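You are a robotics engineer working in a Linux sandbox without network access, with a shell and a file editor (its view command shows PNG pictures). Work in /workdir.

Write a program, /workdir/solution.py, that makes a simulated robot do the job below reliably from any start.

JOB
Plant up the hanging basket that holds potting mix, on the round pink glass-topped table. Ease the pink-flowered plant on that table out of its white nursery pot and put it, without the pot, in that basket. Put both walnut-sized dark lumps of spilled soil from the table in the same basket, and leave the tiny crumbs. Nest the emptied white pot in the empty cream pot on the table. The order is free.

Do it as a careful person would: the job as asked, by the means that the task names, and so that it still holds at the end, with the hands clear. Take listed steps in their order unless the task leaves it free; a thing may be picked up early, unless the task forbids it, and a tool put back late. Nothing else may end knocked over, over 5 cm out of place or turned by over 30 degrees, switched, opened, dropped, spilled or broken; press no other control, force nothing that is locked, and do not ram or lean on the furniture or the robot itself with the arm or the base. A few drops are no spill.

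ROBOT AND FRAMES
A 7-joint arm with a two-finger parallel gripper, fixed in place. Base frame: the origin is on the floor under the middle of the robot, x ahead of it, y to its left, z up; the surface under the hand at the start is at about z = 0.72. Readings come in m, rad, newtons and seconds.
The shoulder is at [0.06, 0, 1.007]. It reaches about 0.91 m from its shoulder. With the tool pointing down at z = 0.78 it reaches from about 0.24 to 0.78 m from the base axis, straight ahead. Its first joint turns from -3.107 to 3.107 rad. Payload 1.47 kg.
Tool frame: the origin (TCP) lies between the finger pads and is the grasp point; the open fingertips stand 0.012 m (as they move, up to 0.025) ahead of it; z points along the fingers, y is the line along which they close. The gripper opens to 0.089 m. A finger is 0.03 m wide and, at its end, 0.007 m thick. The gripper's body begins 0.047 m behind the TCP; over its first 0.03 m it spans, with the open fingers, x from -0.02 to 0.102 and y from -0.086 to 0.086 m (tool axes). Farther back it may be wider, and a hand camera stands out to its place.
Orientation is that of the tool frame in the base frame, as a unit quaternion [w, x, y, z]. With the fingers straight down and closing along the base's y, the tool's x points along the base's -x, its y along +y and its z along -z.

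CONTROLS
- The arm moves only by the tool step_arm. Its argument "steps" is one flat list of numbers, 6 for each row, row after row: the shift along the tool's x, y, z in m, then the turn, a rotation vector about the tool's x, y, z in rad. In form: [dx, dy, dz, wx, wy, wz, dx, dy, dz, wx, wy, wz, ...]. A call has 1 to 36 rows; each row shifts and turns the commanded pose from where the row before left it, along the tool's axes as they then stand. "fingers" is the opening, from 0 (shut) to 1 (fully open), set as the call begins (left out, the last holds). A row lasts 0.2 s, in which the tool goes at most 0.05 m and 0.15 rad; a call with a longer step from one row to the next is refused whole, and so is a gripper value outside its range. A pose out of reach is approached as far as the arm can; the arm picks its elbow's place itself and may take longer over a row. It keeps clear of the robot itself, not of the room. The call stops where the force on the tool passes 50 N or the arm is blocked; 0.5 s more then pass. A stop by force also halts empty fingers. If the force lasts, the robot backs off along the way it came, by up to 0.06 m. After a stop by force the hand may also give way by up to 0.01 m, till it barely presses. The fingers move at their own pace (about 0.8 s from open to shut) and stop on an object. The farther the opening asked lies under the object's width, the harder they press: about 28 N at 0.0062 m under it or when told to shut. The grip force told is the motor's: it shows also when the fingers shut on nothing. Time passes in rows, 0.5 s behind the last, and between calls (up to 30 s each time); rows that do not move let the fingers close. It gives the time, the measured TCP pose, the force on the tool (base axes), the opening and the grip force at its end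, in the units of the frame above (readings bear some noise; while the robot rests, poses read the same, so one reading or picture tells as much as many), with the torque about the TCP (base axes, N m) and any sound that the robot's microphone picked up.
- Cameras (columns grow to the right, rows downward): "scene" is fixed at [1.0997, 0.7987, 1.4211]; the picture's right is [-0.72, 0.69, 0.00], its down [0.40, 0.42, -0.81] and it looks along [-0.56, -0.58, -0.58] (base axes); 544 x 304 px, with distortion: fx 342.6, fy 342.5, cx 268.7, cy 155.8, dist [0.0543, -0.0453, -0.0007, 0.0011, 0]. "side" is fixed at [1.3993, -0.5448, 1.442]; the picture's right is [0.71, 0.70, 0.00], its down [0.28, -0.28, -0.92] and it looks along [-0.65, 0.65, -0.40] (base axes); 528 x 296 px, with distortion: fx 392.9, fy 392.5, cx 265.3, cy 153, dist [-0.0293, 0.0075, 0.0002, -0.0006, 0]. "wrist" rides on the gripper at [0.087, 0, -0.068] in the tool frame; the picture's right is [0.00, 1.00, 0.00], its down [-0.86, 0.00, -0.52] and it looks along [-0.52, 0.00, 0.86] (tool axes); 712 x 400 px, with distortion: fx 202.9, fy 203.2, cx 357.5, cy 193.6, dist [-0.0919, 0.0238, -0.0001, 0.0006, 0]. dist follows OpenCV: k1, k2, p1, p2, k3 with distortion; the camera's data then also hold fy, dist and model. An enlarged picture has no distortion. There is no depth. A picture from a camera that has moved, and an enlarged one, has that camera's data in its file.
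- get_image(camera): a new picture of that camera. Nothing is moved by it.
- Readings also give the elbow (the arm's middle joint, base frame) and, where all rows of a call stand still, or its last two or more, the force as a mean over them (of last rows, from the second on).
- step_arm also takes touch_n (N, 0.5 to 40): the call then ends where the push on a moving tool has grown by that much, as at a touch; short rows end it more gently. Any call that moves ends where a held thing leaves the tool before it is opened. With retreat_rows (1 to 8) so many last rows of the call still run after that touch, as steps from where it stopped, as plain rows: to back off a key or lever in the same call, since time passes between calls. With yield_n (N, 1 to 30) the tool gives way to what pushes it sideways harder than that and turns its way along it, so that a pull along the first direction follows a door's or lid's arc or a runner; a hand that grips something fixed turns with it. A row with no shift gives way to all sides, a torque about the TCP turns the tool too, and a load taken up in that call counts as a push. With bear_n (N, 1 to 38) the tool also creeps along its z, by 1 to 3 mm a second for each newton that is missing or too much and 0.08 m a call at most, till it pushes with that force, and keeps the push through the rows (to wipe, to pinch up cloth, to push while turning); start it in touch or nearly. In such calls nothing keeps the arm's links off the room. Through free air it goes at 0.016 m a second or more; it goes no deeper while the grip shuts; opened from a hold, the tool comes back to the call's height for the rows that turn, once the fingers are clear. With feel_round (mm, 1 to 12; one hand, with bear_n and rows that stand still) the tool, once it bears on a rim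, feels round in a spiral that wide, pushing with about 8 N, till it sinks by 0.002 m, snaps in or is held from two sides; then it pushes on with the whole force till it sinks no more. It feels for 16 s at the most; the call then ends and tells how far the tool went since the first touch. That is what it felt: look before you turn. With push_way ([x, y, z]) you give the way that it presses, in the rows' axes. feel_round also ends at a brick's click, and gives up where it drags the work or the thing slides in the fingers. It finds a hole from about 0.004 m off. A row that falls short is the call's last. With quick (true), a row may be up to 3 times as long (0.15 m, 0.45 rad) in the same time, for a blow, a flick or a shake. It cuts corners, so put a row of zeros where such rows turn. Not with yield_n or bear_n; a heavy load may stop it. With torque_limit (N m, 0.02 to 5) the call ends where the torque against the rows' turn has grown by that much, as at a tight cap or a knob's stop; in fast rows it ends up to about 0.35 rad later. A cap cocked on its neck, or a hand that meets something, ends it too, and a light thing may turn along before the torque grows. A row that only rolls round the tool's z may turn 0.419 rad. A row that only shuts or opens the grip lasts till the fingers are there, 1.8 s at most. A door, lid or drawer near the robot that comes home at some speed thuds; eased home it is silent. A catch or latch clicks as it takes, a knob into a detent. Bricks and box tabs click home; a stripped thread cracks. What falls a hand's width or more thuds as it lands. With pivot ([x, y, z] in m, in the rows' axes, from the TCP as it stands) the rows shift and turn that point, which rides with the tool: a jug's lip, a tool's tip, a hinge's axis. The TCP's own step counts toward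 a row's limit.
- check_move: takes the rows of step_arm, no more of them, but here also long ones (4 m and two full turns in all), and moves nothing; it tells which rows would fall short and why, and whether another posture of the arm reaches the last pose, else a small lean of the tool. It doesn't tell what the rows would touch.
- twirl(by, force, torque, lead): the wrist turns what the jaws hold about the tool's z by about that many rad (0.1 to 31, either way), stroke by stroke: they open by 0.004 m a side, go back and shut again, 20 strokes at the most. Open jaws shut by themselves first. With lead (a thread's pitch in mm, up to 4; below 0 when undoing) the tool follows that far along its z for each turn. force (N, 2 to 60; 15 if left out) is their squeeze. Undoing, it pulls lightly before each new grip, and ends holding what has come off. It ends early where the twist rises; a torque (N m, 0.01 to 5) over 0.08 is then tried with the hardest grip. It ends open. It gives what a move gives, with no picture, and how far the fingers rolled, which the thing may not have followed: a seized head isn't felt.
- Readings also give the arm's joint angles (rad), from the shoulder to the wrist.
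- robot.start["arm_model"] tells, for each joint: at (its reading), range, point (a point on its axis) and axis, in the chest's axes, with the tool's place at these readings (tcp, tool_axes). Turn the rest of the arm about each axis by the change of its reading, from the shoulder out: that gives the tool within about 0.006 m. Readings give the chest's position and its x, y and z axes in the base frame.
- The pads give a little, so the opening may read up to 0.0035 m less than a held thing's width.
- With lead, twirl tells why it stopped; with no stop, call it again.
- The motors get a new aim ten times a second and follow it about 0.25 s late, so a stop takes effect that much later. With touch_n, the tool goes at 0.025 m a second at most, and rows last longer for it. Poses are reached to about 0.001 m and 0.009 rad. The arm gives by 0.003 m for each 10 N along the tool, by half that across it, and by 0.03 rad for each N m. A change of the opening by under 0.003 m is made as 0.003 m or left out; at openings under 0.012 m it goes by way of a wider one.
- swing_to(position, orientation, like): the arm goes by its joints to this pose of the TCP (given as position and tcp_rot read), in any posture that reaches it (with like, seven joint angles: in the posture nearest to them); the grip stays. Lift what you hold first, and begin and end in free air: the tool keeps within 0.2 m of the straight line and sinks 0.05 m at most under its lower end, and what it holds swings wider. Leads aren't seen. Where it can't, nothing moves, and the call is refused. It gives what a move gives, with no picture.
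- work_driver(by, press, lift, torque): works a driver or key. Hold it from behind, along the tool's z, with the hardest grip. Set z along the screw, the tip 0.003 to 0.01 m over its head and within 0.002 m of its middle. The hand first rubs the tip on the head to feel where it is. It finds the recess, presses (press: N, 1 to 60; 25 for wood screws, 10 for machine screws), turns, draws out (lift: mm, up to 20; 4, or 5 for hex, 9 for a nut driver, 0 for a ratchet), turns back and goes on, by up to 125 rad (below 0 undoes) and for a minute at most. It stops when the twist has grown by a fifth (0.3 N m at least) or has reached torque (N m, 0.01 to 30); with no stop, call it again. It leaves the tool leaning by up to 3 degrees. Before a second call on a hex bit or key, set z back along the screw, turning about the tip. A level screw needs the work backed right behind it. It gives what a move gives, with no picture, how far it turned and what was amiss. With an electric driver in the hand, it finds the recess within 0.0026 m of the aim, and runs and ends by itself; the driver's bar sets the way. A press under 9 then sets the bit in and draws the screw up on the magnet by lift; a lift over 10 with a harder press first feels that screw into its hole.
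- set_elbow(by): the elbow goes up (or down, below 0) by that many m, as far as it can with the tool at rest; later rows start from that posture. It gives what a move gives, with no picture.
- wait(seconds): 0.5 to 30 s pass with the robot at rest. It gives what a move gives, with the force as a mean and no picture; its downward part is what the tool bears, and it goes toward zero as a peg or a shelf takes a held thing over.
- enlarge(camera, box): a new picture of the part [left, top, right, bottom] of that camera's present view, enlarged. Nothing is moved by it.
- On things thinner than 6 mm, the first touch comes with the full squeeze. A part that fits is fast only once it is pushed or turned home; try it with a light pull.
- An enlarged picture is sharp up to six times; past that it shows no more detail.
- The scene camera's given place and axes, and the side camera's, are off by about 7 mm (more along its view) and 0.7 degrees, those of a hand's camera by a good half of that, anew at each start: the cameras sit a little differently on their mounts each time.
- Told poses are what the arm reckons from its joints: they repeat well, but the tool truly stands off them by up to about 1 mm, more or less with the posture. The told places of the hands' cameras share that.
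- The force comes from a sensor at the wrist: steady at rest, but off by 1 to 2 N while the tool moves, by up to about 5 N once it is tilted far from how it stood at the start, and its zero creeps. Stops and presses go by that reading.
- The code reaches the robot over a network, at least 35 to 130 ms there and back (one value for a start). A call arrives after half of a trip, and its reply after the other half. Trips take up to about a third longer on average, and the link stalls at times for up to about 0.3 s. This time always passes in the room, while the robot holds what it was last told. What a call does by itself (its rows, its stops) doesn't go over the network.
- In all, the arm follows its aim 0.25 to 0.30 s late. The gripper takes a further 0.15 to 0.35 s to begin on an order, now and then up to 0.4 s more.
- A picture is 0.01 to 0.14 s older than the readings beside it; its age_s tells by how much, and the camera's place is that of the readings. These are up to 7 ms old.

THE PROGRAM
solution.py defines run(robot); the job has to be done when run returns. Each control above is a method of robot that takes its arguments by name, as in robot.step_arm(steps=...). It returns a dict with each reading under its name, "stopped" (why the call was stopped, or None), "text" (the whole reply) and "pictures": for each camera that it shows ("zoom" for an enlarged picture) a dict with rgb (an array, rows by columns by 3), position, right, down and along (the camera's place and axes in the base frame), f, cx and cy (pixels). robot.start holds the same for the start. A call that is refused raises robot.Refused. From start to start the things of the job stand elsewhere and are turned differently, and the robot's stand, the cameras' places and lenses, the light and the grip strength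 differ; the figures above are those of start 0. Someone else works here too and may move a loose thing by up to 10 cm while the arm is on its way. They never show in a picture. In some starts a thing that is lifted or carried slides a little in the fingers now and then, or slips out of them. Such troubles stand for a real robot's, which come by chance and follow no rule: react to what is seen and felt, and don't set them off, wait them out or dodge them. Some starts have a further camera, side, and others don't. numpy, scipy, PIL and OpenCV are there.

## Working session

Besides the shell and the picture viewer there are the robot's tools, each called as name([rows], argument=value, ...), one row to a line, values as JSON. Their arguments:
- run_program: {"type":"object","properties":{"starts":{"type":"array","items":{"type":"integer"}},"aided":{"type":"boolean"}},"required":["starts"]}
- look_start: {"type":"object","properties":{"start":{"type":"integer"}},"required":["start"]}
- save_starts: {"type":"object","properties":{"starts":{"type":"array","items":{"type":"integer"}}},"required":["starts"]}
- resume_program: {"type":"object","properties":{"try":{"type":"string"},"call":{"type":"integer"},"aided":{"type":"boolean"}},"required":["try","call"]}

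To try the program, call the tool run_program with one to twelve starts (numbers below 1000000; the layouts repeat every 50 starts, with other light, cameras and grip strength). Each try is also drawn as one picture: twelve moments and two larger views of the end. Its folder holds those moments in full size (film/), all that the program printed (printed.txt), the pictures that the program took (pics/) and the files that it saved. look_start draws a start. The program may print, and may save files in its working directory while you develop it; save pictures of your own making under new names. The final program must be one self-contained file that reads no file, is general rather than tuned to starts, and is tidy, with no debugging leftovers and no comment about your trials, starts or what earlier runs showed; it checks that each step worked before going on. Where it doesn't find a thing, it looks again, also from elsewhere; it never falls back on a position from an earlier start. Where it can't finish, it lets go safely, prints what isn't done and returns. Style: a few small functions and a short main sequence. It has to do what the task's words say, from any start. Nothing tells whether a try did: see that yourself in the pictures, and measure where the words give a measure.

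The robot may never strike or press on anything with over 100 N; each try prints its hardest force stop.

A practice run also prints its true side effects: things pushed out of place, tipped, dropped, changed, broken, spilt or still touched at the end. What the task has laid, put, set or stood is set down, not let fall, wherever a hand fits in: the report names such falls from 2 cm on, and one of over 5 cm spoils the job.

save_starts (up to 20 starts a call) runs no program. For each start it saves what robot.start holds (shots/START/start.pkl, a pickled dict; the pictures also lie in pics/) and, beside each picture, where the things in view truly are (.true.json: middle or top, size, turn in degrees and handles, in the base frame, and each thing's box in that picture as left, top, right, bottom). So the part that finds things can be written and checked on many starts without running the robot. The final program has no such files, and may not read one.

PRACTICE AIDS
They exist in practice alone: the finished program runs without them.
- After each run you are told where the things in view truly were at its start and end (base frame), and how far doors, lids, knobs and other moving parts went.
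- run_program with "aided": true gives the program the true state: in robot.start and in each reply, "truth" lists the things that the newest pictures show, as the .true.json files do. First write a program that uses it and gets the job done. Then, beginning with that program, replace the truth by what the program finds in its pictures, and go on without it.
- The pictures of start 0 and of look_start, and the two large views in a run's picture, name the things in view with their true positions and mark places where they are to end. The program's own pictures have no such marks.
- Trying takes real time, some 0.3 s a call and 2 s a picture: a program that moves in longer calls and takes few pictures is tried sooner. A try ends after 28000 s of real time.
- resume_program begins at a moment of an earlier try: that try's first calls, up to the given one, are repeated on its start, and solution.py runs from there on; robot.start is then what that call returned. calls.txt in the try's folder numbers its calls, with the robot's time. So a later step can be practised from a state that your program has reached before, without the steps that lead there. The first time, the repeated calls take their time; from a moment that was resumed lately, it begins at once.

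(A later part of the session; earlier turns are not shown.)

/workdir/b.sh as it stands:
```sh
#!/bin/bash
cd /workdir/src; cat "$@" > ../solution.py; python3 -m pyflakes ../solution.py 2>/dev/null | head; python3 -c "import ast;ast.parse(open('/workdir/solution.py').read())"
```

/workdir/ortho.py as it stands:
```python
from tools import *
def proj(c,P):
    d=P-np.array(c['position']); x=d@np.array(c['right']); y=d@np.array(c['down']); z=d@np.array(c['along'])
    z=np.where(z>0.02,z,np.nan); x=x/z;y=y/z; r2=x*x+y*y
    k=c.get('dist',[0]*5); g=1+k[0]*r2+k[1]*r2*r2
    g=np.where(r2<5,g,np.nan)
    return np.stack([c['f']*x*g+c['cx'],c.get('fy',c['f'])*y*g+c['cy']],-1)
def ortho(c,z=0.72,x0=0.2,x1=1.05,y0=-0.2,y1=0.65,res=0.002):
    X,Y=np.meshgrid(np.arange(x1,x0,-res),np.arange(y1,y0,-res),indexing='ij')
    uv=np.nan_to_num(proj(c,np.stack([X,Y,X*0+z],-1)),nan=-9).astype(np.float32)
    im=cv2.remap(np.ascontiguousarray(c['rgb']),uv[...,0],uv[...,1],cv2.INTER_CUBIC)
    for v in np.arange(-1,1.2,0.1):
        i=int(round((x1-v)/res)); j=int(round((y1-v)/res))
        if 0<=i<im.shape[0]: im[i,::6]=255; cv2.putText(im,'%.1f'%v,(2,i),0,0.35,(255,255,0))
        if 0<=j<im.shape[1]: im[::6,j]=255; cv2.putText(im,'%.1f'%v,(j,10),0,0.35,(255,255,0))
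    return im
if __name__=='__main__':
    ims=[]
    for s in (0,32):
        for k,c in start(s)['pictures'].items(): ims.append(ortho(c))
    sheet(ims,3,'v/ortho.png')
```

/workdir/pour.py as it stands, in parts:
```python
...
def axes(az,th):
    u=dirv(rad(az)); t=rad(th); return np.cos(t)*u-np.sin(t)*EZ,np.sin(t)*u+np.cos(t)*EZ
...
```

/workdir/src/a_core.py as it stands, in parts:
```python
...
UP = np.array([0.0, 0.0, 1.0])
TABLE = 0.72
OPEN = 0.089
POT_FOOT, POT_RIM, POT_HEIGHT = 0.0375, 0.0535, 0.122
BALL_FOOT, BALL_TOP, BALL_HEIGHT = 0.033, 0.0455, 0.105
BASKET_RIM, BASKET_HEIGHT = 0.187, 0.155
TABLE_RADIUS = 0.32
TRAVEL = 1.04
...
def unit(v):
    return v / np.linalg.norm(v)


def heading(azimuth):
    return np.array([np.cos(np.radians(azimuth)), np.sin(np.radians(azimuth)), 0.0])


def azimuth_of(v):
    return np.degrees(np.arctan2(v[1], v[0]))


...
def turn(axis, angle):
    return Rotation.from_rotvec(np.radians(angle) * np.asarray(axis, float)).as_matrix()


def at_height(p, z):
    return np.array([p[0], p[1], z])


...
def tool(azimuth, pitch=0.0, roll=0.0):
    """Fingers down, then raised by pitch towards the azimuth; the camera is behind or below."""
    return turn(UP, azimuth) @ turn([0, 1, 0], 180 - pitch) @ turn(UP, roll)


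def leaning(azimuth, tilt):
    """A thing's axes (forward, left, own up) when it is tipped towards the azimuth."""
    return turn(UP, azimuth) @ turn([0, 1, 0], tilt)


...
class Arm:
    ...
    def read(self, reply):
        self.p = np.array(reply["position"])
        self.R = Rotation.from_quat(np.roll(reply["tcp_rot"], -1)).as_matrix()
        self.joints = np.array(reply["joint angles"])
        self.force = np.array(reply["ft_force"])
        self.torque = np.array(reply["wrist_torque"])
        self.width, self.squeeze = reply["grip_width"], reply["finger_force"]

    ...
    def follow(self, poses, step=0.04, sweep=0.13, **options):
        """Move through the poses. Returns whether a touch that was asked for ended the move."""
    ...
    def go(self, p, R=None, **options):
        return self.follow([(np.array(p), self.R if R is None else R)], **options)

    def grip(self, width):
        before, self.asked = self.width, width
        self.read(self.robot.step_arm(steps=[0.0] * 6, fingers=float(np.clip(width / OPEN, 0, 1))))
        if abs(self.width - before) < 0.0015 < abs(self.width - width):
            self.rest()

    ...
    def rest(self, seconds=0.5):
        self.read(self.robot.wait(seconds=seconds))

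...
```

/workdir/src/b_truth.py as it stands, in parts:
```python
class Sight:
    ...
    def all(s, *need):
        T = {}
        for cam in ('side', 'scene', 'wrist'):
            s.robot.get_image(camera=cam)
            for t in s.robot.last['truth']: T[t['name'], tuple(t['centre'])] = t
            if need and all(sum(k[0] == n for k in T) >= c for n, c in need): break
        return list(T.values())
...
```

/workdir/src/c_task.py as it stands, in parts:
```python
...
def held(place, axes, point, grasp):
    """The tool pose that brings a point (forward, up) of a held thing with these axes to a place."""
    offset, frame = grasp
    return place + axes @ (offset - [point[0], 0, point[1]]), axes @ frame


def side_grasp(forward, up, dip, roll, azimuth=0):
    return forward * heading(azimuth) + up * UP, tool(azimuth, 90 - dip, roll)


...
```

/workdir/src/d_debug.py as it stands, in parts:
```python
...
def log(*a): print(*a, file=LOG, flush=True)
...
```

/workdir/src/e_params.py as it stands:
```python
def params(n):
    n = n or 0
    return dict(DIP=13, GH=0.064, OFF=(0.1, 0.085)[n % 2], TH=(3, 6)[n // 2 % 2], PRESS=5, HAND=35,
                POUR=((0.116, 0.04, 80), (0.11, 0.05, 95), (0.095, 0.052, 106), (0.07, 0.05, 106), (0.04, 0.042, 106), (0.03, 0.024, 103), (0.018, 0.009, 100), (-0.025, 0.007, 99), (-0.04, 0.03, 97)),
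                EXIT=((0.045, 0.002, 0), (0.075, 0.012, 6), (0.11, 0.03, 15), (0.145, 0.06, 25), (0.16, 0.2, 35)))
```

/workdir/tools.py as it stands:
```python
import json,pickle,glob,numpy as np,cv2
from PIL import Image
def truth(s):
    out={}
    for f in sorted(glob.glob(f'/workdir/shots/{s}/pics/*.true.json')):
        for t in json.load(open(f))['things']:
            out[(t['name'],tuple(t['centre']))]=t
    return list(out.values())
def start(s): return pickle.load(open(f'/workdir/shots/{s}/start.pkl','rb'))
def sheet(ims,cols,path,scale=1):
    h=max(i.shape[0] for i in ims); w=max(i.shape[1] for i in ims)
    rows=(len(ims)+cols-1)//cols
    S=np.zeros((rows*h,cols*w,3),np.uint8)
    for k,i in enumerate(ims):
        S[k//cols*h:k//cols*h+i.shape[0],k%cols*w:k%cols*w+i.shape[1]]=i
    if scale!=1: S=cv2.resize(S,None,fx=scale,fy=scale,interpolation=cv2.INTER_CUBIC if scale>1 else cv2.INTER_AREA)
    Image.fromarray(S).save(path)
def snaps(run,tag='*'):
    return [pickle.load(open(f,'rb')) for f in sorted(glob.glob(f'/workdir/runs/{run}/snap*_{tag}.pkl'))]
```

```bash
cd /workdir; grep -h "^SEQ" runs/079_start5/log.txt | cut -c5-200 | paste - - - 
```

```text
first 30.2:33.6/7	d0.7 m18 o0 33.5:36.4/6  	d2.1 m-8 o4 32.1:33.6/3  
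d2.7 m-4 o3 31.5:33.6/2  	d2.7 m10 o-4 31.5:35.2/6  	d1.5 m12 o-1 32.7:35.6/6  
d2.0 m-15 o-0 32.2:34.8/4  	d3.8 m-10 o-2 30.4:33.2/6  	d4.9 m-1 o-2 29.3:32.8/7  
d2.7 m9 o4 31.5:34.8/7  	d4.8 m-14 o-2 29.4:33.6/9  	d3.1 m-15 o0 31.1:34.0/7  
d4.6 m5 o2 29.6:32.8/7  	d2.3 m1 o-4 31.9:33.2/2  	d4.3 m6 o-4 29.9:33.6/8  
d4.2 m-10 o1 30.0:32.8/7  	d3.8 m0 o0 30.4:33.2/4  	d3.4 m13 o-3 30.8:34.8/9  
d4.0 m-12 o2 30.2:33.2/7  	d4.3 m-17 o-2 29.9:34.0/9 34.0/8 	d2.4 m15 o3 31.8:35.6/6  
d3.2 m-20 o-2 31.0:34.8/9  	d1.4 m13 o2 32.8:35.2/5  	d4.0 m6 o-2 30.2:33.6/6  
d2.4 m-14 o4 31.8:32.8/3  	d2.9 m-3 o3 31.3:32.8/2  	d4.6 m7 o-4 29.6:33.6/9  
d3.3 m15 o3 30.9:35.2/7  	d1.1 m11 o-2 33.1:35.2/3  	d4.1 m-17 o3 30.1:34.0/7  
d1.6 m-5 o-3 32.6:33.2/0  	d2.0 m-13 o2 32.2:33.2/2  	d2.1 m-10 o-4 32.1:32.8/2  
d1.9 m5 o-3 32.3:34.0/3  	d2.2 m6 o2 32.0:33.6/3  	d4.1 m5 o3 30.1:33.2/5 33.2/6 
d1.0 m2 o-1 33.2:33.6/1  	d1.3 m-10 o4 32.9:33.2/0  	d3.8 m-10 o-3 30.4:32.4/4  
d1.9 m-15 o2 32.3:33.6/4  	d2.3 m7 o-1 31.9:34.4/3  	d3.6 m14 o1 30.6:34.8/9  
d1.8 m-2 o-1 32.4:33.2/1  	d1.4 m-12 o-3 32.8:33.6/2  	d2.9 m-7 o-1 31.3:32.8/3  
d4.0 m11 o4 30.2:34.4/8  	d4.6 m4 o2 29.6:32.8/7  	d0.4 m0 o2 33.8:33.6/0  
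d0.7 m-11 o-0 33.5:33.6/0  	d1.5 m11 o0 32.7:35.2/4  	d0.7 m1 o2 33.5:33.2/1  
d1.5 m-4 o4 32.7:32.8/1  	d3.7 m-15 o3 30.5:33.2/5  	d1.2 m-4 o-2 33.0:33.2/1  
d4.9 m-4 o3 29.3:32.0/6  	d2.6 m8 o1 31.6:34.0/6  	d4.7 m-4 o-2 29.5:32.0/6  
d3.8 m20 o-2 30.4:34.8/10  	d1.9 m6 o-1 32.3:34.0/2  	d0.1 m0 o-1 34.1:34.4/0  
d1.4 m19 o-0 32.8:35.2/5  		
```

```bash
cd /workdir
cat > st1.py <<'E'
from ortho import *
np.set_printoptions(precision=2,suppress=True,linewidth=200)
def col(c,P,k=1):
    uv=proj(c,np.array(P,float)); 
    if not np.isfinite(uv).all(): return None
    u,v=np.round(uv).astype(int); im=c['rgb']
    if not(k<=u<im.shape[1]-k and k<=v<im.shape[0]-k-120): return None
    return np.median(im[v-k:v+k+1,u-k:u+k+1].reshape(-1,3),0)
for s in range(0,50,3):
    c=start(s)['pictures']['wrist']; T=truth(s); g=lambda n:[np.array(t['centre']) for t in T if t['name']==n]
    P=g('pink calibrachoa nursery pot')[0]; B=g('planted hanging basket')[0]
    a=np.arctan2(*(B-P)[1::-1]); h=lambda d:np.array([np.cos(a+np.radians(d)),np.sin(a+np.radians(d)),0])
    M=P+0.18*h(-10.7); M[2]=0.72
    gl=[col(c,M+r*h(d)) for r in (0.1,0.15,0.2,0.25) for d in range(-170,-70,10)]; gl=np.median([x for x in gl if x is not None],0)
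    rim=[col(c,M+0.31*h(d),0) for d in range(-180,180,10)]; rim=np.median([x for x in rim if x is not None],0)
    body=np.median(c['rgb'][385:,300:400].reshape(-1,3),0)
    print(s,'glass',gl,'rim',rim,'body',body,'clods',*[col(c,x+[0,0,0.008],2) for x in g('soil clod')])
E
python3 st1.py; grep -h BALL runs/07[12]_*/log.txt | cut -c1-80 | head -14
```

```text
0 glass [ 97.  111.5  78. ] rim [114.5 116.5  84.5] body [242. 248. 253.] clods [148. 183. 105.] [113. 151.  78.]
3 glass [69. 64. 63.] rim [126.   81.   95.5] body [188. 186. 186.] clods [67. 59. 58.] [72. 63. 59.]
6 glass [59. 53. 54.] rim [101.   86.   70.5] body [205. 203. 205.] clods [57. 51. 48.] [59. 52. 49.]
9 glass [107.  110.5  80. ] rim [161.5 115.5 146.5] body [169. 173. 168.] clods [101.  93.  87.] [141. 135. 106.]
12 glass [103.5 128.   77. ] rim [178.  127.5 134.5] body [240. 243. 246.] clods [93. 98. 68.] [94. 85. 81.]
15 glass [68. 63. 62.] rim [139.   90.5  92. ] body [232. 234. 236.] clods [78. 71. 66.] [56. 51. 48.]
18 glass [81.5 88.  54. ] rim [127.5  84.   86. ] body [190. 186. 182.] clods [71. 61. 56.] [119. 131.  80.]
21 glass [76.5 87.5 57.5] rim [154.   94.5 133.5] body [190. 195. 197.] clods [74. 69. 64.] [ 79. 101.  47.]
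24 glass [ 80.  109.5  52. ] rim [233.  115.  167.5] body [255. 255. 254.] clods [104. 125.  61.] [57. 81. 26.]
27 glass [ 88.5 114.5  63.5] rim [123.5 109.5  85.5] body [246. 249. 251.] clods [ 81. 111.  50.] [ 96. 105.  73.]
30 glass [112.  120.5  80. ] rim [177.5 117.  133. ] body [255. 255. 255.] clods [103. 105.  80.] [132. 178.  72.]
33 glass [86.5 96.  70.5] rim [135.  109.5 109. ] body [234. 236. 241.] clods [64. 57. 54.] [100. 124.  63.]
36 glass [72.5 88.5 53.5] rim [153.   97.5 134.5] body [206. 209. 211.] clods [67. 96. 32.] [52. 55. 48.]
39 glass [ 96.5 116.5  71. ] rim [182.   96.5 132.5] body [248. 248. 248.] clods [123. 145.  75.] [244. 121. 198.]
42 glass [61.5 81.  40. ] rim [138. 103. 110.] body [209. 211. 213.] clods [ 93. 116.  56.] [57. 68. 24.]
45 glass [74.5 85.  46.5] rim [123.   96.   83.5] body [158. 153. 140.] clods [ 77. 100.  42.] [52. 72. 19.]
48 glass [ 91.  110.5  65. ] rim [183.5 103.  129.5] body [235. 234. 235.] clods [86. 77. 71.] [ 94. 118.  56.]
BALL [0.368 0.006 0.802] [0.54 0.83 0.09] branch 36
BALL [0.402 0.044 0.803] [0.5  0.86 0.1 ] branch 23
BALL [0.397 0.101 0.77 ] [0.63 0.69 0.36] branch 27
BALL [0.397 0.101 0.77 ] [0.63 0.69 0.36] branch 27
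BALL [0.397 0.101 0.77 ] [0.63 0.69 0.36] branch 27
BALL [0.691 0.467 0.841] [ 0.39 -0.43  0.81] branch -57
BALL [0.434 0.152 0.77 ] [0.58 0.73 0.37] branch 30
BALL [0.434 0.152 0.77 ] [0.58 0.73 0.37] branch 30
BALL [0.434 0.152 0.77 ] [0.58 0.73 0.37] branch 30
BALL [0.718 0.487 0.839] [ 0.09 -0.65  0.75] branch -83
BALL [0.368 0.172 0.77 ] [0.69 0.62 0.37] branch 30
BALL [0.368 0.172 0.77 ] [0.69 0.62 0.37] branch 30
BALL [0.368 0.172 0.77 ] [0.69 0.62 0.37] branch 30
BALL [0.656 0.515 0.84 ] [0.55 0.08 0.83] branch 2
```

```bash
cd /workdir; cat > st2.py <<'E'
from ortho import *
out=[]
for run in ('072_start5','072_start6','072_start7'):
    for tag,box in (('tour1',(200,30,500,230)),('clod',(206,60,506,260))):
        c=snaps(run,tag)[0]['pic']; im=c['rgb'][box[1]:box[3],box[0]:box[2]]
        f=cv2.GaussianBlur(im.astype(np.float32),(0,0),1.5 if tag=='tour1' else 2); L=np.log(f+8)
        y=L[...,1]-L[...,2]; r=L[...,0]-L[...,1]
        g=lambda a:np.repeat(np.clip(128+(a-np.median(a))*1000,0,255).astype(np.uint8)[...,None],3,2)
        out+=[np.clip(im*2.0,0,255).astype(np.uint8),g(y),g(r)]
sheet(out,6,'v/p.png',0.9)
E
python3 st2.py
```

```text
(no output)
```

View /workdir/v/p.png

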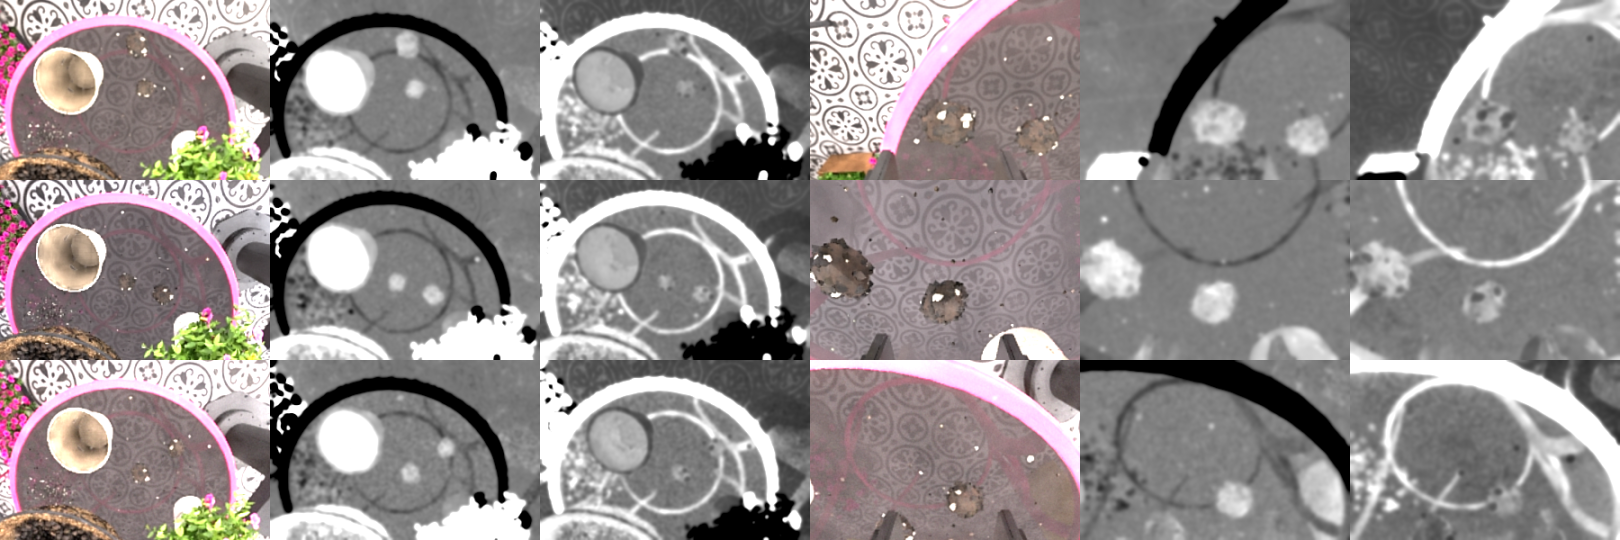

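```bash
cd /workdir; cat > src/b_view.py <<'E'


# ---------------------------------------------------------------- pictures

def solid(*circles):
    """Points on circles (radius, height) about a thing's axis; their hull is its shape."""
    return np.array([radius * heading(angle) + height * UP
                     for radius, height in circles for angle in range(0, 360, 12)])


POT = solid((POT_FOOT, 0), (POT_RIM, POT_HEIGHT))
BALL = solid((BALL_FOOT, 0), (BALL_TOP, BALL_HEIGHT))
LEAVES = solid((0.11, 0.135), (0.115, 0.18), (0.07, 0.235))
BASKET = solid((0.11, 0), (0.165, 0.08), (BASKET_RIM, BASKET_HEIGHT))


def placed(shape, foot, axes=np.eye(3)):
    return foot + shape @ axes.T


def ramp(values, middle, softness):
    return np.clip((values - middle) / softness, -1, 1)


def hand_parts(width):
    """Corner points, in the tool frame, of the parts of the hand that its camera sees."""
    y, tip = width / 2, 0.027 - 0.012 * (width / OPEN) ** 2
    boxes = [((y - 0.003, y + 0.013), (-0.03, tip)), ((y - 0.008, y + 0.034), (-0.07, tip - 0.038)),
             ((0, 0.08), (-0.08, -0.042))]
    return [np.array([(x, side * y, z) for x in (-0.02, 0.019) for y in ys for z in zs])
            for ys, zs in boxes for side in (1, -1)]


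class View:
    """A picture with its camera. Its colours are kept as brightness, redness and yellowness."""

    def __init__(self, picture):
        self.origin = np.array(picture["position"])
        self.axes = np.array([picture["right"], picture["down"], picture["along"]])
        self.focal = np.array([picture["f"], picture.get("fy", picture["f"])])
        self.centre = np.array([picture["cx"], picture["cy"]])
        self.distortion = np.array(picture.get("dist", np.zeros(5)))
        self.size = picture["rgb"].shape[:2]
        r, g, b = np.log(cv2.GaussianBlur(picture["rgb"].astype(np.float32), (0, 0), 1.2) + 8).transpose(2, 0, 1)
        self.colours = np.array([(r + g + b) / 3, r - g, g - b])
        self.pink = (r - g > 0.35) & (g - b < -0.08)

    def pixels(self, points):
        local = (points - self.origin) @ self.axes.T
        xy = local[..., :2] / np.maximum(local[..., 2:], 0.002)
        r2 = np.minimum((xy ** 2).sum(axis=-1, keepdims=True), ((self.centre / self.focal) ** 2).sum())
        k1, k2 = self.distortion[:2]
        return np.clip(self.centre + self.focal * xy * (1 + k1 * r2 + k2 * r2 ** 2), -9000, 9000)

    def sample(self, image, points):
        return cv2.remap(image.astype(np.float32), self.pixels(points).astype(np.float32), None, cv2.INTER_LINEAR)

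    def outline(self, points):
        """The window of the picture that the hull of the points lies in, and its mask there."""
        hull = cv2.convexHull(np.round(16 * self.pixels(points)).astype(np.int32))[:, 0]
        low = np.clip(hull.min(axis=0) // 16, 0, np.array(self.size[::-1]) - 1)
        high = np.clip(hull.max(axis=0) // 16 + 2, low + 1, self.size[::-1])
        mask = cv2.fillConvexPoly(np.zeros((high - low)[::-1], np.uint8), hull - 16 * low, 1, shift=4)
        return (slice(low[1], high[1]), slice(low[0], high[0])), mask.astype(bool)

    def region(self, hulls):
        covered = np.zeros(self.size, bool)
        for window, mask in map(self.outline, hulls):
            covered[window] |= mask
        return covered

    def classify(self, table, hand):
        """Maps of how much each pixel speaks for (1) or against (-1) pots, soil, leaves and basket."""
        camera = np.array([[self.focal[0], 0, self.centre[0]], [0, self.focal[1], self.centre[1]], [0, 0, 1]])
        grid = np.indices(self.size)[::-1].reshape(2, -1).T.astype(float)
        xy = cv2.undistortPoints(grid[:, None], camera, self.distortion)[:, 0]
        rays = (np.c_[xy, np.ones(len(xy))] @ self.axes).reshape(*self.size, 3)
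        ground = self.origin + rays * (TABLE - self.origin[2]) / np.minimum(rays[..., 2:], -1e-3)
        reach = np.linalg.norm(ground - table, axis=2)
        free = ~self.region(hand)
        bright, red, yellow = self.colours
        grey = free & (reach < GLASS) & (np.abs(red - 0.06) < 0.15) & (np.abs(yellow) < 0.1)
        grey = grey if grey.sum() > 200 else free
        glass = grey & (np.abs(bright - np.percentile(bright[grey], 35)) < 0.25)
        bright, red, yellow = self.colours - np.median(self.colours[:, glass], axis=1)[:, None, None]
        green = (red < -0.12) & (yellow > 0.12)
        flowers = self.pink & (np.abs(reach - TABLE_RIM) > 0.03)
        plain = free & (cv2.dilate((green | flowers).astype(np.uint8), np.ones((3, 3))) == 0)
        pale = np.maximum(ramp(bright, 0.5, 0.2), np.minimum(ramp(bright, 0.1, 0.1), ramp(yellow, 0.1, 0.03)))
        floor = (reach > TABLE_RIM) & (yellow < 0.08) & (pale > 0)
        dull = (cv2.morphologyEx(bright, cv2.MORPH_OPEN, np.ones((9, 9))) < 0.55)
        self.maps = {
            "pot": np.where(self.pink, -1, pale) * (plain & ~floor),
            "clod": np.where(dull, ramp(yellow, 0.04, 0.025), -1) * (plain & (reach < TABLE_RIM + 0.02)),
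            "ball": np.where(dull, np.minimum(ramp(yellow, 0.06, 0.03), ramp(red, 0, 0.03)), -1) * plain,
            "leaves": np.where(green | flowers & (reach < GLASS), 1, -0.4) * free,
            "basket": np.where(bright < -0.3, 0, np.minimum(ramp(yellow, 0.1, 0.05), ramp(red, 0.06, 0.04))) * plain}
        return self


class Evidence:
    """What some views say about one kind of thing, with other known things blanked out."""

    def __init__(self, views, kind, others=()):
        self.layers = [(view, view.maps[kind] * ~view.region(others)) for view in views]

    def votes(self, points):
        """The votes inside the outline of the points, and how many pixels that outline holds."""
        total, area = 0.0, 1
        for view, image in self.layers:
            window, mask = view.outline(points)
            total, area = total + image[window][mask].sum(), area + mask.sum()
        return total, area

    def score(self, points):
        return self.votes(points)[0]

    def share(self, points):
        return np.divide(*self.votes(points))


def climb(score, guesses, steps):
    """From the best of the guesses, step uphill with ever shorter steps."""
    best = np.array(max(guesses, key=score), float)
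    value, steps = score(best), np.diag(steps)
    moves = [a + b for a in (*steps, *-steps) for b in (0 * a, *steps, *-steps) if a @ b == 0]
    for scale in 0.5 ** np.arange(5):
        for _ in range(20):
            top, move = max(((score(best + scale * move), move) for move in moves), key=lambda pair: pair[0])
            if top <= value:
                break
            value, best = top, best + scale * move
    return best


def places_around(middle, radius, step):
    span = np.arange(-int(radius / step), int(radius / step) + 1) * step
    return [(middle[0] + x, middle[1] + y) for x in span for y in span if np.hypot(x, y) <= radius]


def flat_grid(middle, radius, step, z):
    span = np.arange(-radius, radius, step)
    x, y = np.meshgrid(middle[0] + span, middle[1] + span)
    return np.dstack([x, y, np.full_like(x, z)])


def disc_kernel(inner, outer, step):
    distance = np.linalg.norm(flat_grid((0, 0), step * (int(outer / step) + 1.5), step, 0) + [step / 2, step / 2, 0], axis=2)
    inside = (inner <= distance) & (distance < outer)
    return inside[:-1, :-1] / inside.sum() if len(inside) % 2 == 0 else inside / inside.sum()


def find_table(views):
    """The middle of the pink ring, and the share of the ring that was seen."""
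    grid = flat_grid((0, 0), 1.2, 0.004, TABLE)
    pink = sum(view.sample(view.pink, grid) for view in views) / len(views)
    fit = sum(sign * cv2.filter2D(pink, -1, disc_kernel(TABLE_RIM + a, TABLE_RIM + b, 0.004))
              for sign, a, b in ((1, -0.012, 0.012), (-0.5, -0.04, -0.02), (-0.5, 0.02, 0.04)))
    return grid[np.unravel_index(fit.argmax(), fit.shape)], fit.max()


def find_upright(evidence, shape, middle, radius, z=TABLE):
    """The foot of the best fitting upright thing near the middle, and how well it fills its outline."""
    def points(place):
        return placed(shape, at_height(place, z))

    place = climb(lambda place: evidence.score(points(place)), places_around(middle, radius, 0.02), (0.008, 0.008))
    return at_height(place, z), evidence.share(points(place))


def lying(x, y, azimuth, tilt, radius):
    """Foot and axes of a round thing that lies tipped on the edge of its foot."""
    return np.array([x, y, TABLE + radius * np.sin(np.radians(tilt))]), leaning(azimuth, tilt)


def find_clods(evidence, table):
    """The places of walnut-sized brown patches with bare glass round them, the clearest first."""
    grid = flat_grid(table, TABLE_RIM + 0.04, 0.002, TABLE + 0.015)
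    layers = [view.sample(image, grid) for view, image in evidence.layers]
    say = np.maximum(sum(np.abs(layer) for layer in layers), 1)
    brown = sum(layers) / say
    inside = cv2.filter2D(brown, -1, disc_kernel(0, 0.015, 0.002))
    around = cv2.filter2D(brown, -1, disc_kernel(0.03, 0.04, 0.002))
    fit = np.where((inside > 0.45) & (around < -0.15), inside - around, 0)
    fit[np.linalg.norm(grid[..., :2] - table[:2], axis=2) > TABLE_RIM] = 0
    clods = []
    while fit.max() > 1:
        peak = grid[np.unravel_index(fit.argmax(), fit.shape)]
        distance = np.linalg.norm(grid - peak, axis=2)
        clods.append(grid[(distance < 0.027) & (brown > 0)].mean(axis=0))
        fit[distance < 0.032] = 0
    return clods
E
sed -i 's/^TABLE_RADIUS = 0.32/GLASS, TABLE_RIM = 0.29, 0.308/' src/a_core.py
cat > vt.py <<'E'
from tools import *
import time
exec(open('/workdir/src/a_core.py').read()+open('/workdir/src/b_view.py').read())
np.set_printoptions(precision=3,suppress=True,linewidth=200)
def tr(T,n): return [np.array(t['centre']) for t in T if t['name']==n]
def layout(n):
    T=truth(n); P=at_height(tr(T,'pink calibrachoa nursery pot')[0],TABLE); B=at_height(tr(T,'planted hanging basket')[0],TABLE)
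    return dict(P=P,B=B,T=P+0.1795*heading(azimuth_of(B-P)-10.7),C=at_height(tr(T,'spare nursery pot')[0],TABLE),clods=tr(T,'soil clod'))
def mk(s,T): return View(s['pic']).classify(T,[placed(h,s['p'],s['R']) for h in hand_parts(s['width'])])
def paint(m): return np.dstack([np.clip(-m,0,1)*160,np.clip(m,0,1)*255,0*m]).astype(np.uint8)
def draw(im,v,pts,c=(255,255,0)):
    h=cv2.convexHull(np.round(v.pixels(pts)*16).astype(np.int32)); cv2.polylines(im,[h],True,c,1,cv2.LINE_AA,4); return im
E
cat > st3.py <<'E'
from vt import *
E_=[]
for n in range(50):
    L=layout(n); p=start(n)['pictures']
    t,f=find_table([View(p['scene']),View(p['wrist'])]); E_.append([*(t-L['T'])[:2]*1000,f])
E_=np.array(E_); print(E_.mean(0),E_.std(0),E_.min(0),E_.max(0))
out=[]
L=layout(5)
for tag in ('tour1','potted','ball2','over'):
    s=snaps('072_start5',tag)[0]; v=mk(s,L['T']); im=s['pic']['rgb'].copy()
    for h in hand_parts(s['width']): draw(im,v,placed(h,s['p'],s['R']))
    out+=[im]+[paint(v.maps[k]) for k in (('basket','clod') if tag=='tour1' else ('pot','ball'))]
sheet(out,3,'v/p.png',0.7)
E
time python3 st3.py
```

```text
[  7.04  -11.686   0.37 ] [7.192 6.104 0.071] [-17.963 -29.08    0.23 ] [22.037  2.92   0.488]
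real	0m6.354s
user	0m5.848s
sys	0m0.806s
```

View /workdir/v/p.png

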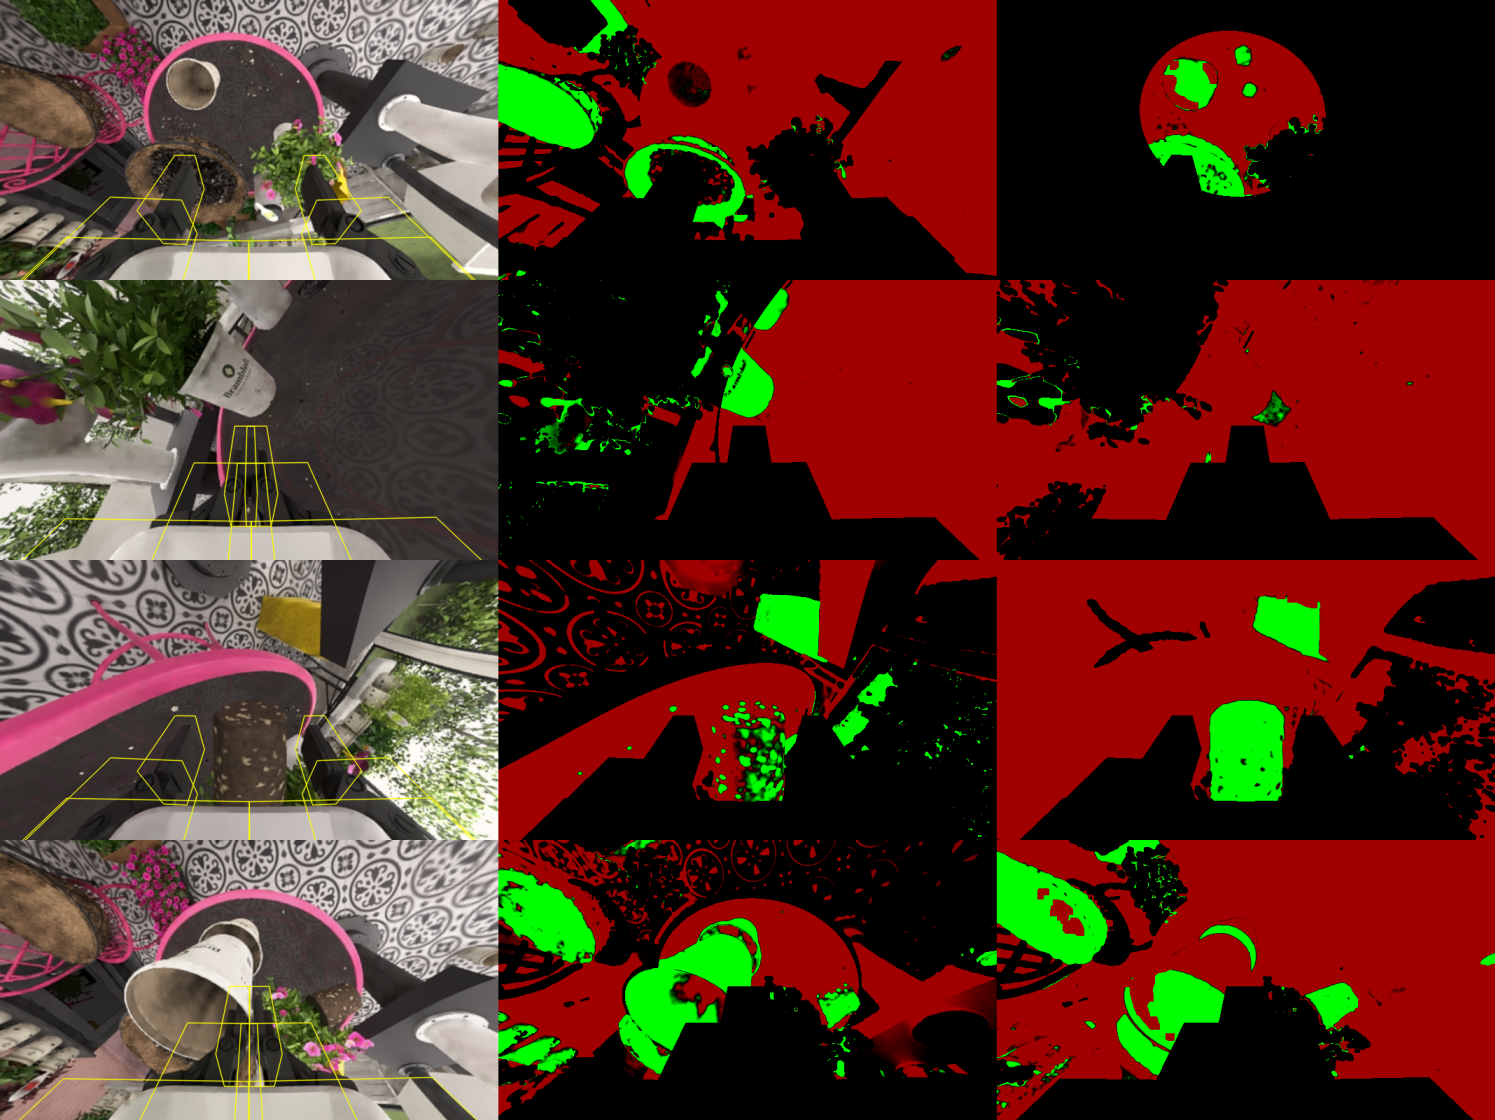

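```bash
cd /workdir; cat > st4.py <<'E'
from vt import *
for run,n in (('072_start5',5),('072_start6',6),('072_start7',7)):
    L=layout(n); S={s['tag']:s for s in snaps(run)[::-1]}
    V=[View(S[k]['pic']) for k in ('tour0','tour1','tour2','after','nested')]
    def sc(p):
        x,y,r,z=p; f=lambda r:np.array([[x,y,z]])+r*np.array([[heading(a) for a in range(0,360,2)]])
        return sum(v.sample(cv2.GaussianBlur(v.pink*1.0,(0,0),3),f(r)).sum() for v in V)
    p=climb(sc,[(*L['T'][:2],0.308,0.72)],(0.006,)*4); print('table',(p[:2]-L['T'][:2])*1000,p[2:])
    T=at_height(p,TABLE); t0=time.time()
    V=[mk(S[k],T) for k in ('tour1','tour2')]; print(' t2',(find_table(V)[0]-T)*1000,end=' ')
    B,f=find_upright(Evidence(V,'basket'),BASKET,T,0.25); print('B',(B-L['B'])[:2]*1000,round(f,2),end=' ')
    known=[placed(BASKET*1.03,B)]
    F,f=find_upright(Evidence(V,'leaves',known),LEAVES,T,0.3); print('F',(F-L['P'])[:2]*1000,round(f,2),end=' ')
    P,f=find_upright(Evidence(V,'pot',known),POT,F,0.04); print('P',(P-L['P'])[:2]*1000,round(f,2),end=' ')
    known+=[placed(POT,P),placed(LEAVES,P)]
    C,f=find_upright(Evidence(V,'pot',known),POT,T,0.3); print('C',(C-L['C'])[:2]*1000,round(f,2),end=' ')
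    known+=[placed(POT*1.05,C)]
    print('clods',[min(((c-k)[:2]*1000 for k in L['clods']),key=np.linalg.norm) for c in find_clods(Evidence(V,'clod',known),T)],round(time.time()-t0,1))
    s=S['potted']; Pt=tr(s['truth'],'pink calibrachoa nursery pot')[0]
    P,f=find_upright(Evidence([mk(s,T)],'pot'),POT,Pt,0.04); print(' low P',(P-Pt)[:2]*1000,round(f,2),end=' ')
    for tag in ('after','rim','stood'):
        s=S[tag]; Pt=tr(s['truth'],'pink calibrachoa nursery pot')[0]
        P,f=find_upright(Evidence([mk(s,T)],'pot',[placed(POT,C)]),POT,Pt,0.04); print(tag,(P-Pt)[:2]*1000,round(f,2),end=' ')
    print()
    TT=S['ball']['truth']; c=tr(TT,'pink calibrachoa plant')[0]; ax=[np.array(t['axis']) for t in TT if t['name']=='pink calibrachoa shoots']
    A=unit(max((np.cross(x,y) for x in ax for y in ax),key=np.linalg.norm)); A*=np.sign(A[2]); foot=c-0.0525*A
    print(' ball true foot z %.3f az %.0f tilt %.0f'%(foot[2],azimuth_of(A),np.degrees(np.arccos(A[2]))),end=' ')
    for tags in (('after','nested'),('after','nested','ball'),('ball',),('ball','ball2')):
        E=Evidence([mk(S[k],T) for k in tags],'ball',[placed(POT*1.05,C),placed(POT*1.05,C+0.035*UP),placed(BASKET,B)])
        p=climb(lambda p:E.score(placed(BALL,*lying(*p,BALL_FOOT))),[(x,y,a,68) for x,y in places_around(foot,0.04,0.02) for a in azimuth_of(A)+np.arange(-40,41,20)],(0.008,0.008,8,5))
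        f,ax=lying(*p,BALL_FOOT); print('|',(f+0.0525*ax[:,2]-c)*1000//1,'%.0f %.0f %.2f'%(p[2],p[3],E.share(placed(BALL,f,ax))),end=' ')
    print()
E
time python3 st4.py
```

```text
table [ 7.875 -9.375] [0.306 0.72 ]
 t2 [1.518 4.656 0.   ] B [-0.018 -4.156] 0.31 F [-15.018   9.844] 0.51 P [2.482 3.844] 0.07 C [-2.018  2.344] 0.78 clods [array([1.236, 4.224]), array([-3.533,  5.649])] 0.7
 low P [-3.5 -0.5] 0.43 after [-1.  -2.5] 0.55 rim [-1.  2.] 0.4 stood [-1.5 -1. ] 0.87 
 ball true foot z 0.751 az 48 tilt 69 | [ 0. -2.  1.] 47 67 0.77 | [ 1. -2.  2.] 44 65 0.82 | [ 1. -5.  3.] 46 63 0.86 | [ 1. -4.  2.] 45 64 0.71 
table [ 9.75 -9.75] [0.308 0.724]
 t2 [0.287 1.67  0.   ] B [ 0.713 -1.67 ] 0.33 F [-11.287  15.33 ] 0.52 P [-0.287  2.83 ] 0.06 C [0.713 0.83 ] 0.78 clods [array([ 0.377, -0.41 ]), array([-0.635,  4.166])] 0.6
 low P [ 0. -4.] 0.42 after [ 0. -2.] 0.57 rim [0.5 0.5] 0.37 stood [-10.  13.] 0.17 
 ball true foot z 0.751 az 51 tilt 69 | [-3. -3.  3.] 43 62 0.84 | [-1. -4.  4.] 45 61 0.86 | [ 2. -9.  5.] 44 59 0.88 | [  2. -11.   6.] 42 57 0.69 
table [  7.5   -11.625] [0.302 0.717]
 t2 [1.537 7.545 0.   ] B [ 3.963 -4.545] 0.28 F [-8.037  4.955] 0.49 P [-0.037 -0.545] 0.07 C [-5.037  3.455] 0.72 clods [array([-2.54 ,  2.478]), array([1.164, 5.679])] 0.8
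 low P [-1.5 -2.5] 0.43 after [ 1. -6.] 0.47 rim [-2.  5.] 0.34 stood [0. 0.] 0.82 
 ball true foot z 0.751 az 42 tilt 68 | [ 4. -7.  3.] 34 63 0.76 | [ 0. -3.  2.] 34 64 0.78 | [-1. -2.  3.] 38 62 0.81 | [0. 0. 2.] 40 65 0.69 
real	1m3.286s
user	1m5.395s
sys	0m0.472s
```

```bash
cd /workdir; cat >> vt.py <<'E'
def layout(n):
    T=truth(n); P=at_height(tr(T,'pink calibrachoa nursery pot')[0],TABLE); B=at_height(tr(T,'planted hanging basket')[0],TABLE)
    return dict(P=P,B=B,T=P+0.1825*heading(azimuth_of(B-P)-14.75),C=at_height(tr(T,'spare nursery pot')[0],TABLE),clods=tr(T,'soil clod'))
def ball_truth(TT):
    c=tr(TT,'pink calibrachoa plant')[0]; sh=[t for t in TT if t['name']=='pink calibrachoa shoots']; ax=[np.array(t['axis']) for t in sh]
    A=unit(max((np.cross(x,y) for x in ax for y in ax),key=np.linalg.norm)); A*=np.sign(A@(np.array(sh[0]['pivot'])-c))
    t=min(sh,key=lambda t:(np.array(t['centre'])-c)@A); d=np.array(t['pivot'])-c
    e=unit(np.cross(t['axis'],A)); br=turn(A,20)@(e*np.sign(e@d)); top=unit(UP-A*A[2])
    return c-0.0525*A,leaning(azimuth_of(A),np.degrees(np.arccos(A[2]))),np.degrees(np.arctan2(br@np.cross(top,A),br@top)),br
E
cat > st5.py <<'E'
from vt import *
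out=[]
for run,n in (('072_start5',5),('072_start6',6),('072_start7',7)):
    L=layout(n); S={s['tag']:s for s in snaps(run)[::-1]}
    f,ax,b,br=ball_truth(S['ball']['truth'])
    for tag in ('after','nested','ball'):
        s=S[tag]; v=mk(s,L['T']); im=s['pic']['rgb'].copy(); k=3 if tag!='ball' else 1.6
        u=v.pixels(f+0.08*ax[:,2]); M=np.array([[k,0,200-k*u[0]],[0,k,160-k*u[1]]])
        im=cv2.warpAffine(np.clip(im*1.6,0,255).astype(np.uint8),M,(400,320),flags=cv2.INTER_CUBIC)
        for p in v.pixels(placed(BALL,f,ax)): cv2.circle(im,tuple(np.round(M@[*p,1]).astype(int)),1,(255,255,0),-1)
        for h in (0.06,0.08,0.1,0.12): cv2.circle(im,tuple(np.round(M@[*v.pixels(f+h*ax[:,2]+0.11*br),1]).astype(int)),3,(0,255,255),-1)
        out.append(im)
sheet(out,3,'v/p.png')
E
python3 st5.py
```

```text
(no output)
```

View /workdir/v/p.png

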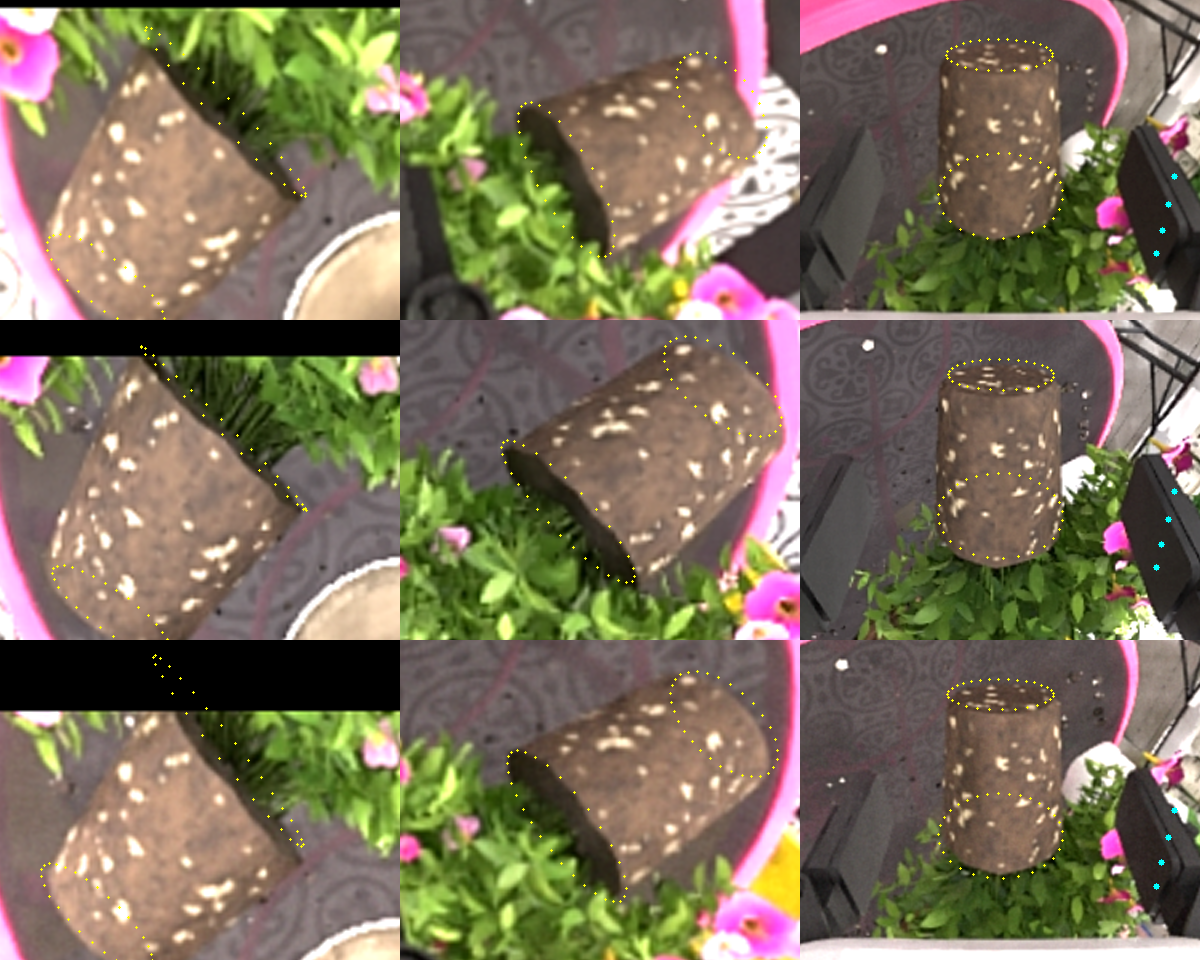

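```bash
cd /workdir
grep -n "PHASE plant" -A14 runs/072_start5/log.txt | cut -c1-130
cat > src/p5.py <<'E'
def report(robot, arm, tag):
    for cam in ('side', 'scene', 'wrist'):
        robot.get_image(camera=cam); T = robot.last['truth']
        pl = [t for t in T if t['name'] == 'pink calibrachoa plant']; sh = [t for t in T if t['name'] == 'pink calibrachoa shoots']
        if pl and len(sh) > 2: break
    c = np.array(pl[0]['centre']); ax = [np.array(t['axis']) for t in sh]
    A = unit(max((np.cross(x, y) for x in ax for y in ax), key=np.linalg.norm)); A *= np.sign(A @ (np.array(sh[0]['pivot']) - c))
    u = unit(at_height(arm.R[:, 2], 0)); v = np.cross(UP, u); f = c - 0.0525 * A
    log('SEQ', tag, 'foot %.0f %.0f z%.0f' % ((f - B) @ u * 1000, (f - B) @ v * 1000, f[2] * 1000), 'lean f%.0f l%.0f' % (np.degrees(np.arcsin(A @ u)), np.degrees(np.arcsin(A @ v))),
        'tcp z%.0f h%.0f dip %.0f' % (arm.p[2] * 1000, (arm.p - f) @ A * 1000, -np.degrees(np.arcsin(arm.R[2, 2]))), 'F', np.round(arm.force), 'w%.1f/%.0f' % (arm.width * 1000, arm.squeeze), 'sh', min(int(t['now']) for t in sh))
def probe(robot):
    global B
    arm = Arm(robot); B = np.array([0.643, 0.415, 0.72]); az = azimuth_of(arm.R[:, 2]); u = heading(az)
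    report(robot, arm, 'start')
    grasp = side_grasp(-0.004, GH, DIP, 0); spot = B + 0.06 * u
    def pose(z, lean, twist=0): return held(at_height(spot, z), leaning(az + twist, lean), (0, 0), grasp)
    arm.go(*pose(0.85, 20), step=0.01, sweep=0.06); arm.rest(); f0 = arm.force[2]
    arm.go(*pose(0.78, 20), step=0.004, touch_n=3); report(robot, arm, 'touch')
    z = arm.p[2] - pose(0, 20)[0][2]
    for k in range(10):
        z -= 0.005
        arm.follow([pose(z, 20, 7), pose(z, 20, -7), pose(z, 20)], sweep=0.07); arm.rest()
        report(robot, arm, 'w%d' % k)
        if arm.force[2] - f0 > 10: z += 0.004
        if z < 0.77: break
    arm.go(*pose(z + 0.002, 12), sweep=0.04); report(robot, arm, 'back')
    start = arm.p; arm.grip(OPEN); arm.rest(1); report(robot, arm, 'open')
    for back, rise, dip in ((0.03, 0.012, 0), (0.06, 0.03, 2), (0.11, 0.07, 8), (0.15, 0.13, 15), (0.16, 0.24, 25)):
        arm.go(start - back * u + rise * UP, tool(az, 90 - DIP - 12 - dip), step=0.007, sweep=0.05); report(robot, arm, 'exit')
E
./b.sh a_core.py b_truth.py c_task.py d_debug.py e_params.py p5.py
```

```text
116:PHASE plant
117-162 (411 112 875) F-0,1,-2 w82.0/15 j 0.1 -0.4 0.4  pl(410 122 861 t5 y-50)
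118-163 (410 112 969) F-0,1,-2 w82.0/15 j 0.1 -0.4 0.7  pl(412 122 954 t4 y-60)
119-164 (665 496 970) F-1,1,-2 w82.0/15 j 0.6 -0.1 1.0  pl(668 505 955 t4 y-60)
120-165 (666 496 915) F-0,1,-2 w82.0/15 j 0.6 -0.0 0.9  pl(669 506 900 t4 y-60)
121-168 (666 495 872) F-0,1,1 w82.0/15 j 0.6 -0.0 0.9 in row 17: the force on the tool cha pl(668 505 857 t5 y-60)
122-169 (666 496 872) F-0,1,-0 w82.0/16 j 0.6 -0.0 0.9 
123-170 (667 495 867) F-1,-0,4 w82.0/15 j 0.6 -0.0 0.9  pl(669 505 852 t5 y-60)
124-171 (667 495 867) F-0,-0,4 w82.0/15 j 0.6 -0.0 0.9 
125-172 (666 495 867) F-0,1,2 w88.8/0 j 0.6 -0.0 0.9 
126-173 (655 453 867) F-0,2,2 w88.8/0 j 0.5 -0.0 0.8  pl(672 495 853 t5 y-62)
127-174 (647 423 879) F-0,1,2 w88.8/0 j 0.5 -0.1 0.9  pl(695 480 846 t32 y-73)
128-175 (638 389 897) F-0,1,1 w88.8/0 j 0.6 -0.1 1.1 
129-176 (628 356 926) F-1,1,0 w88.8/0 j 0.6 -0.2 1.3 
130-177 (624 342 1068) F-0,1,1 w88.8/0 j 0.7 -0.3 1.9  pl(691 467 841 t36 y-58)
```

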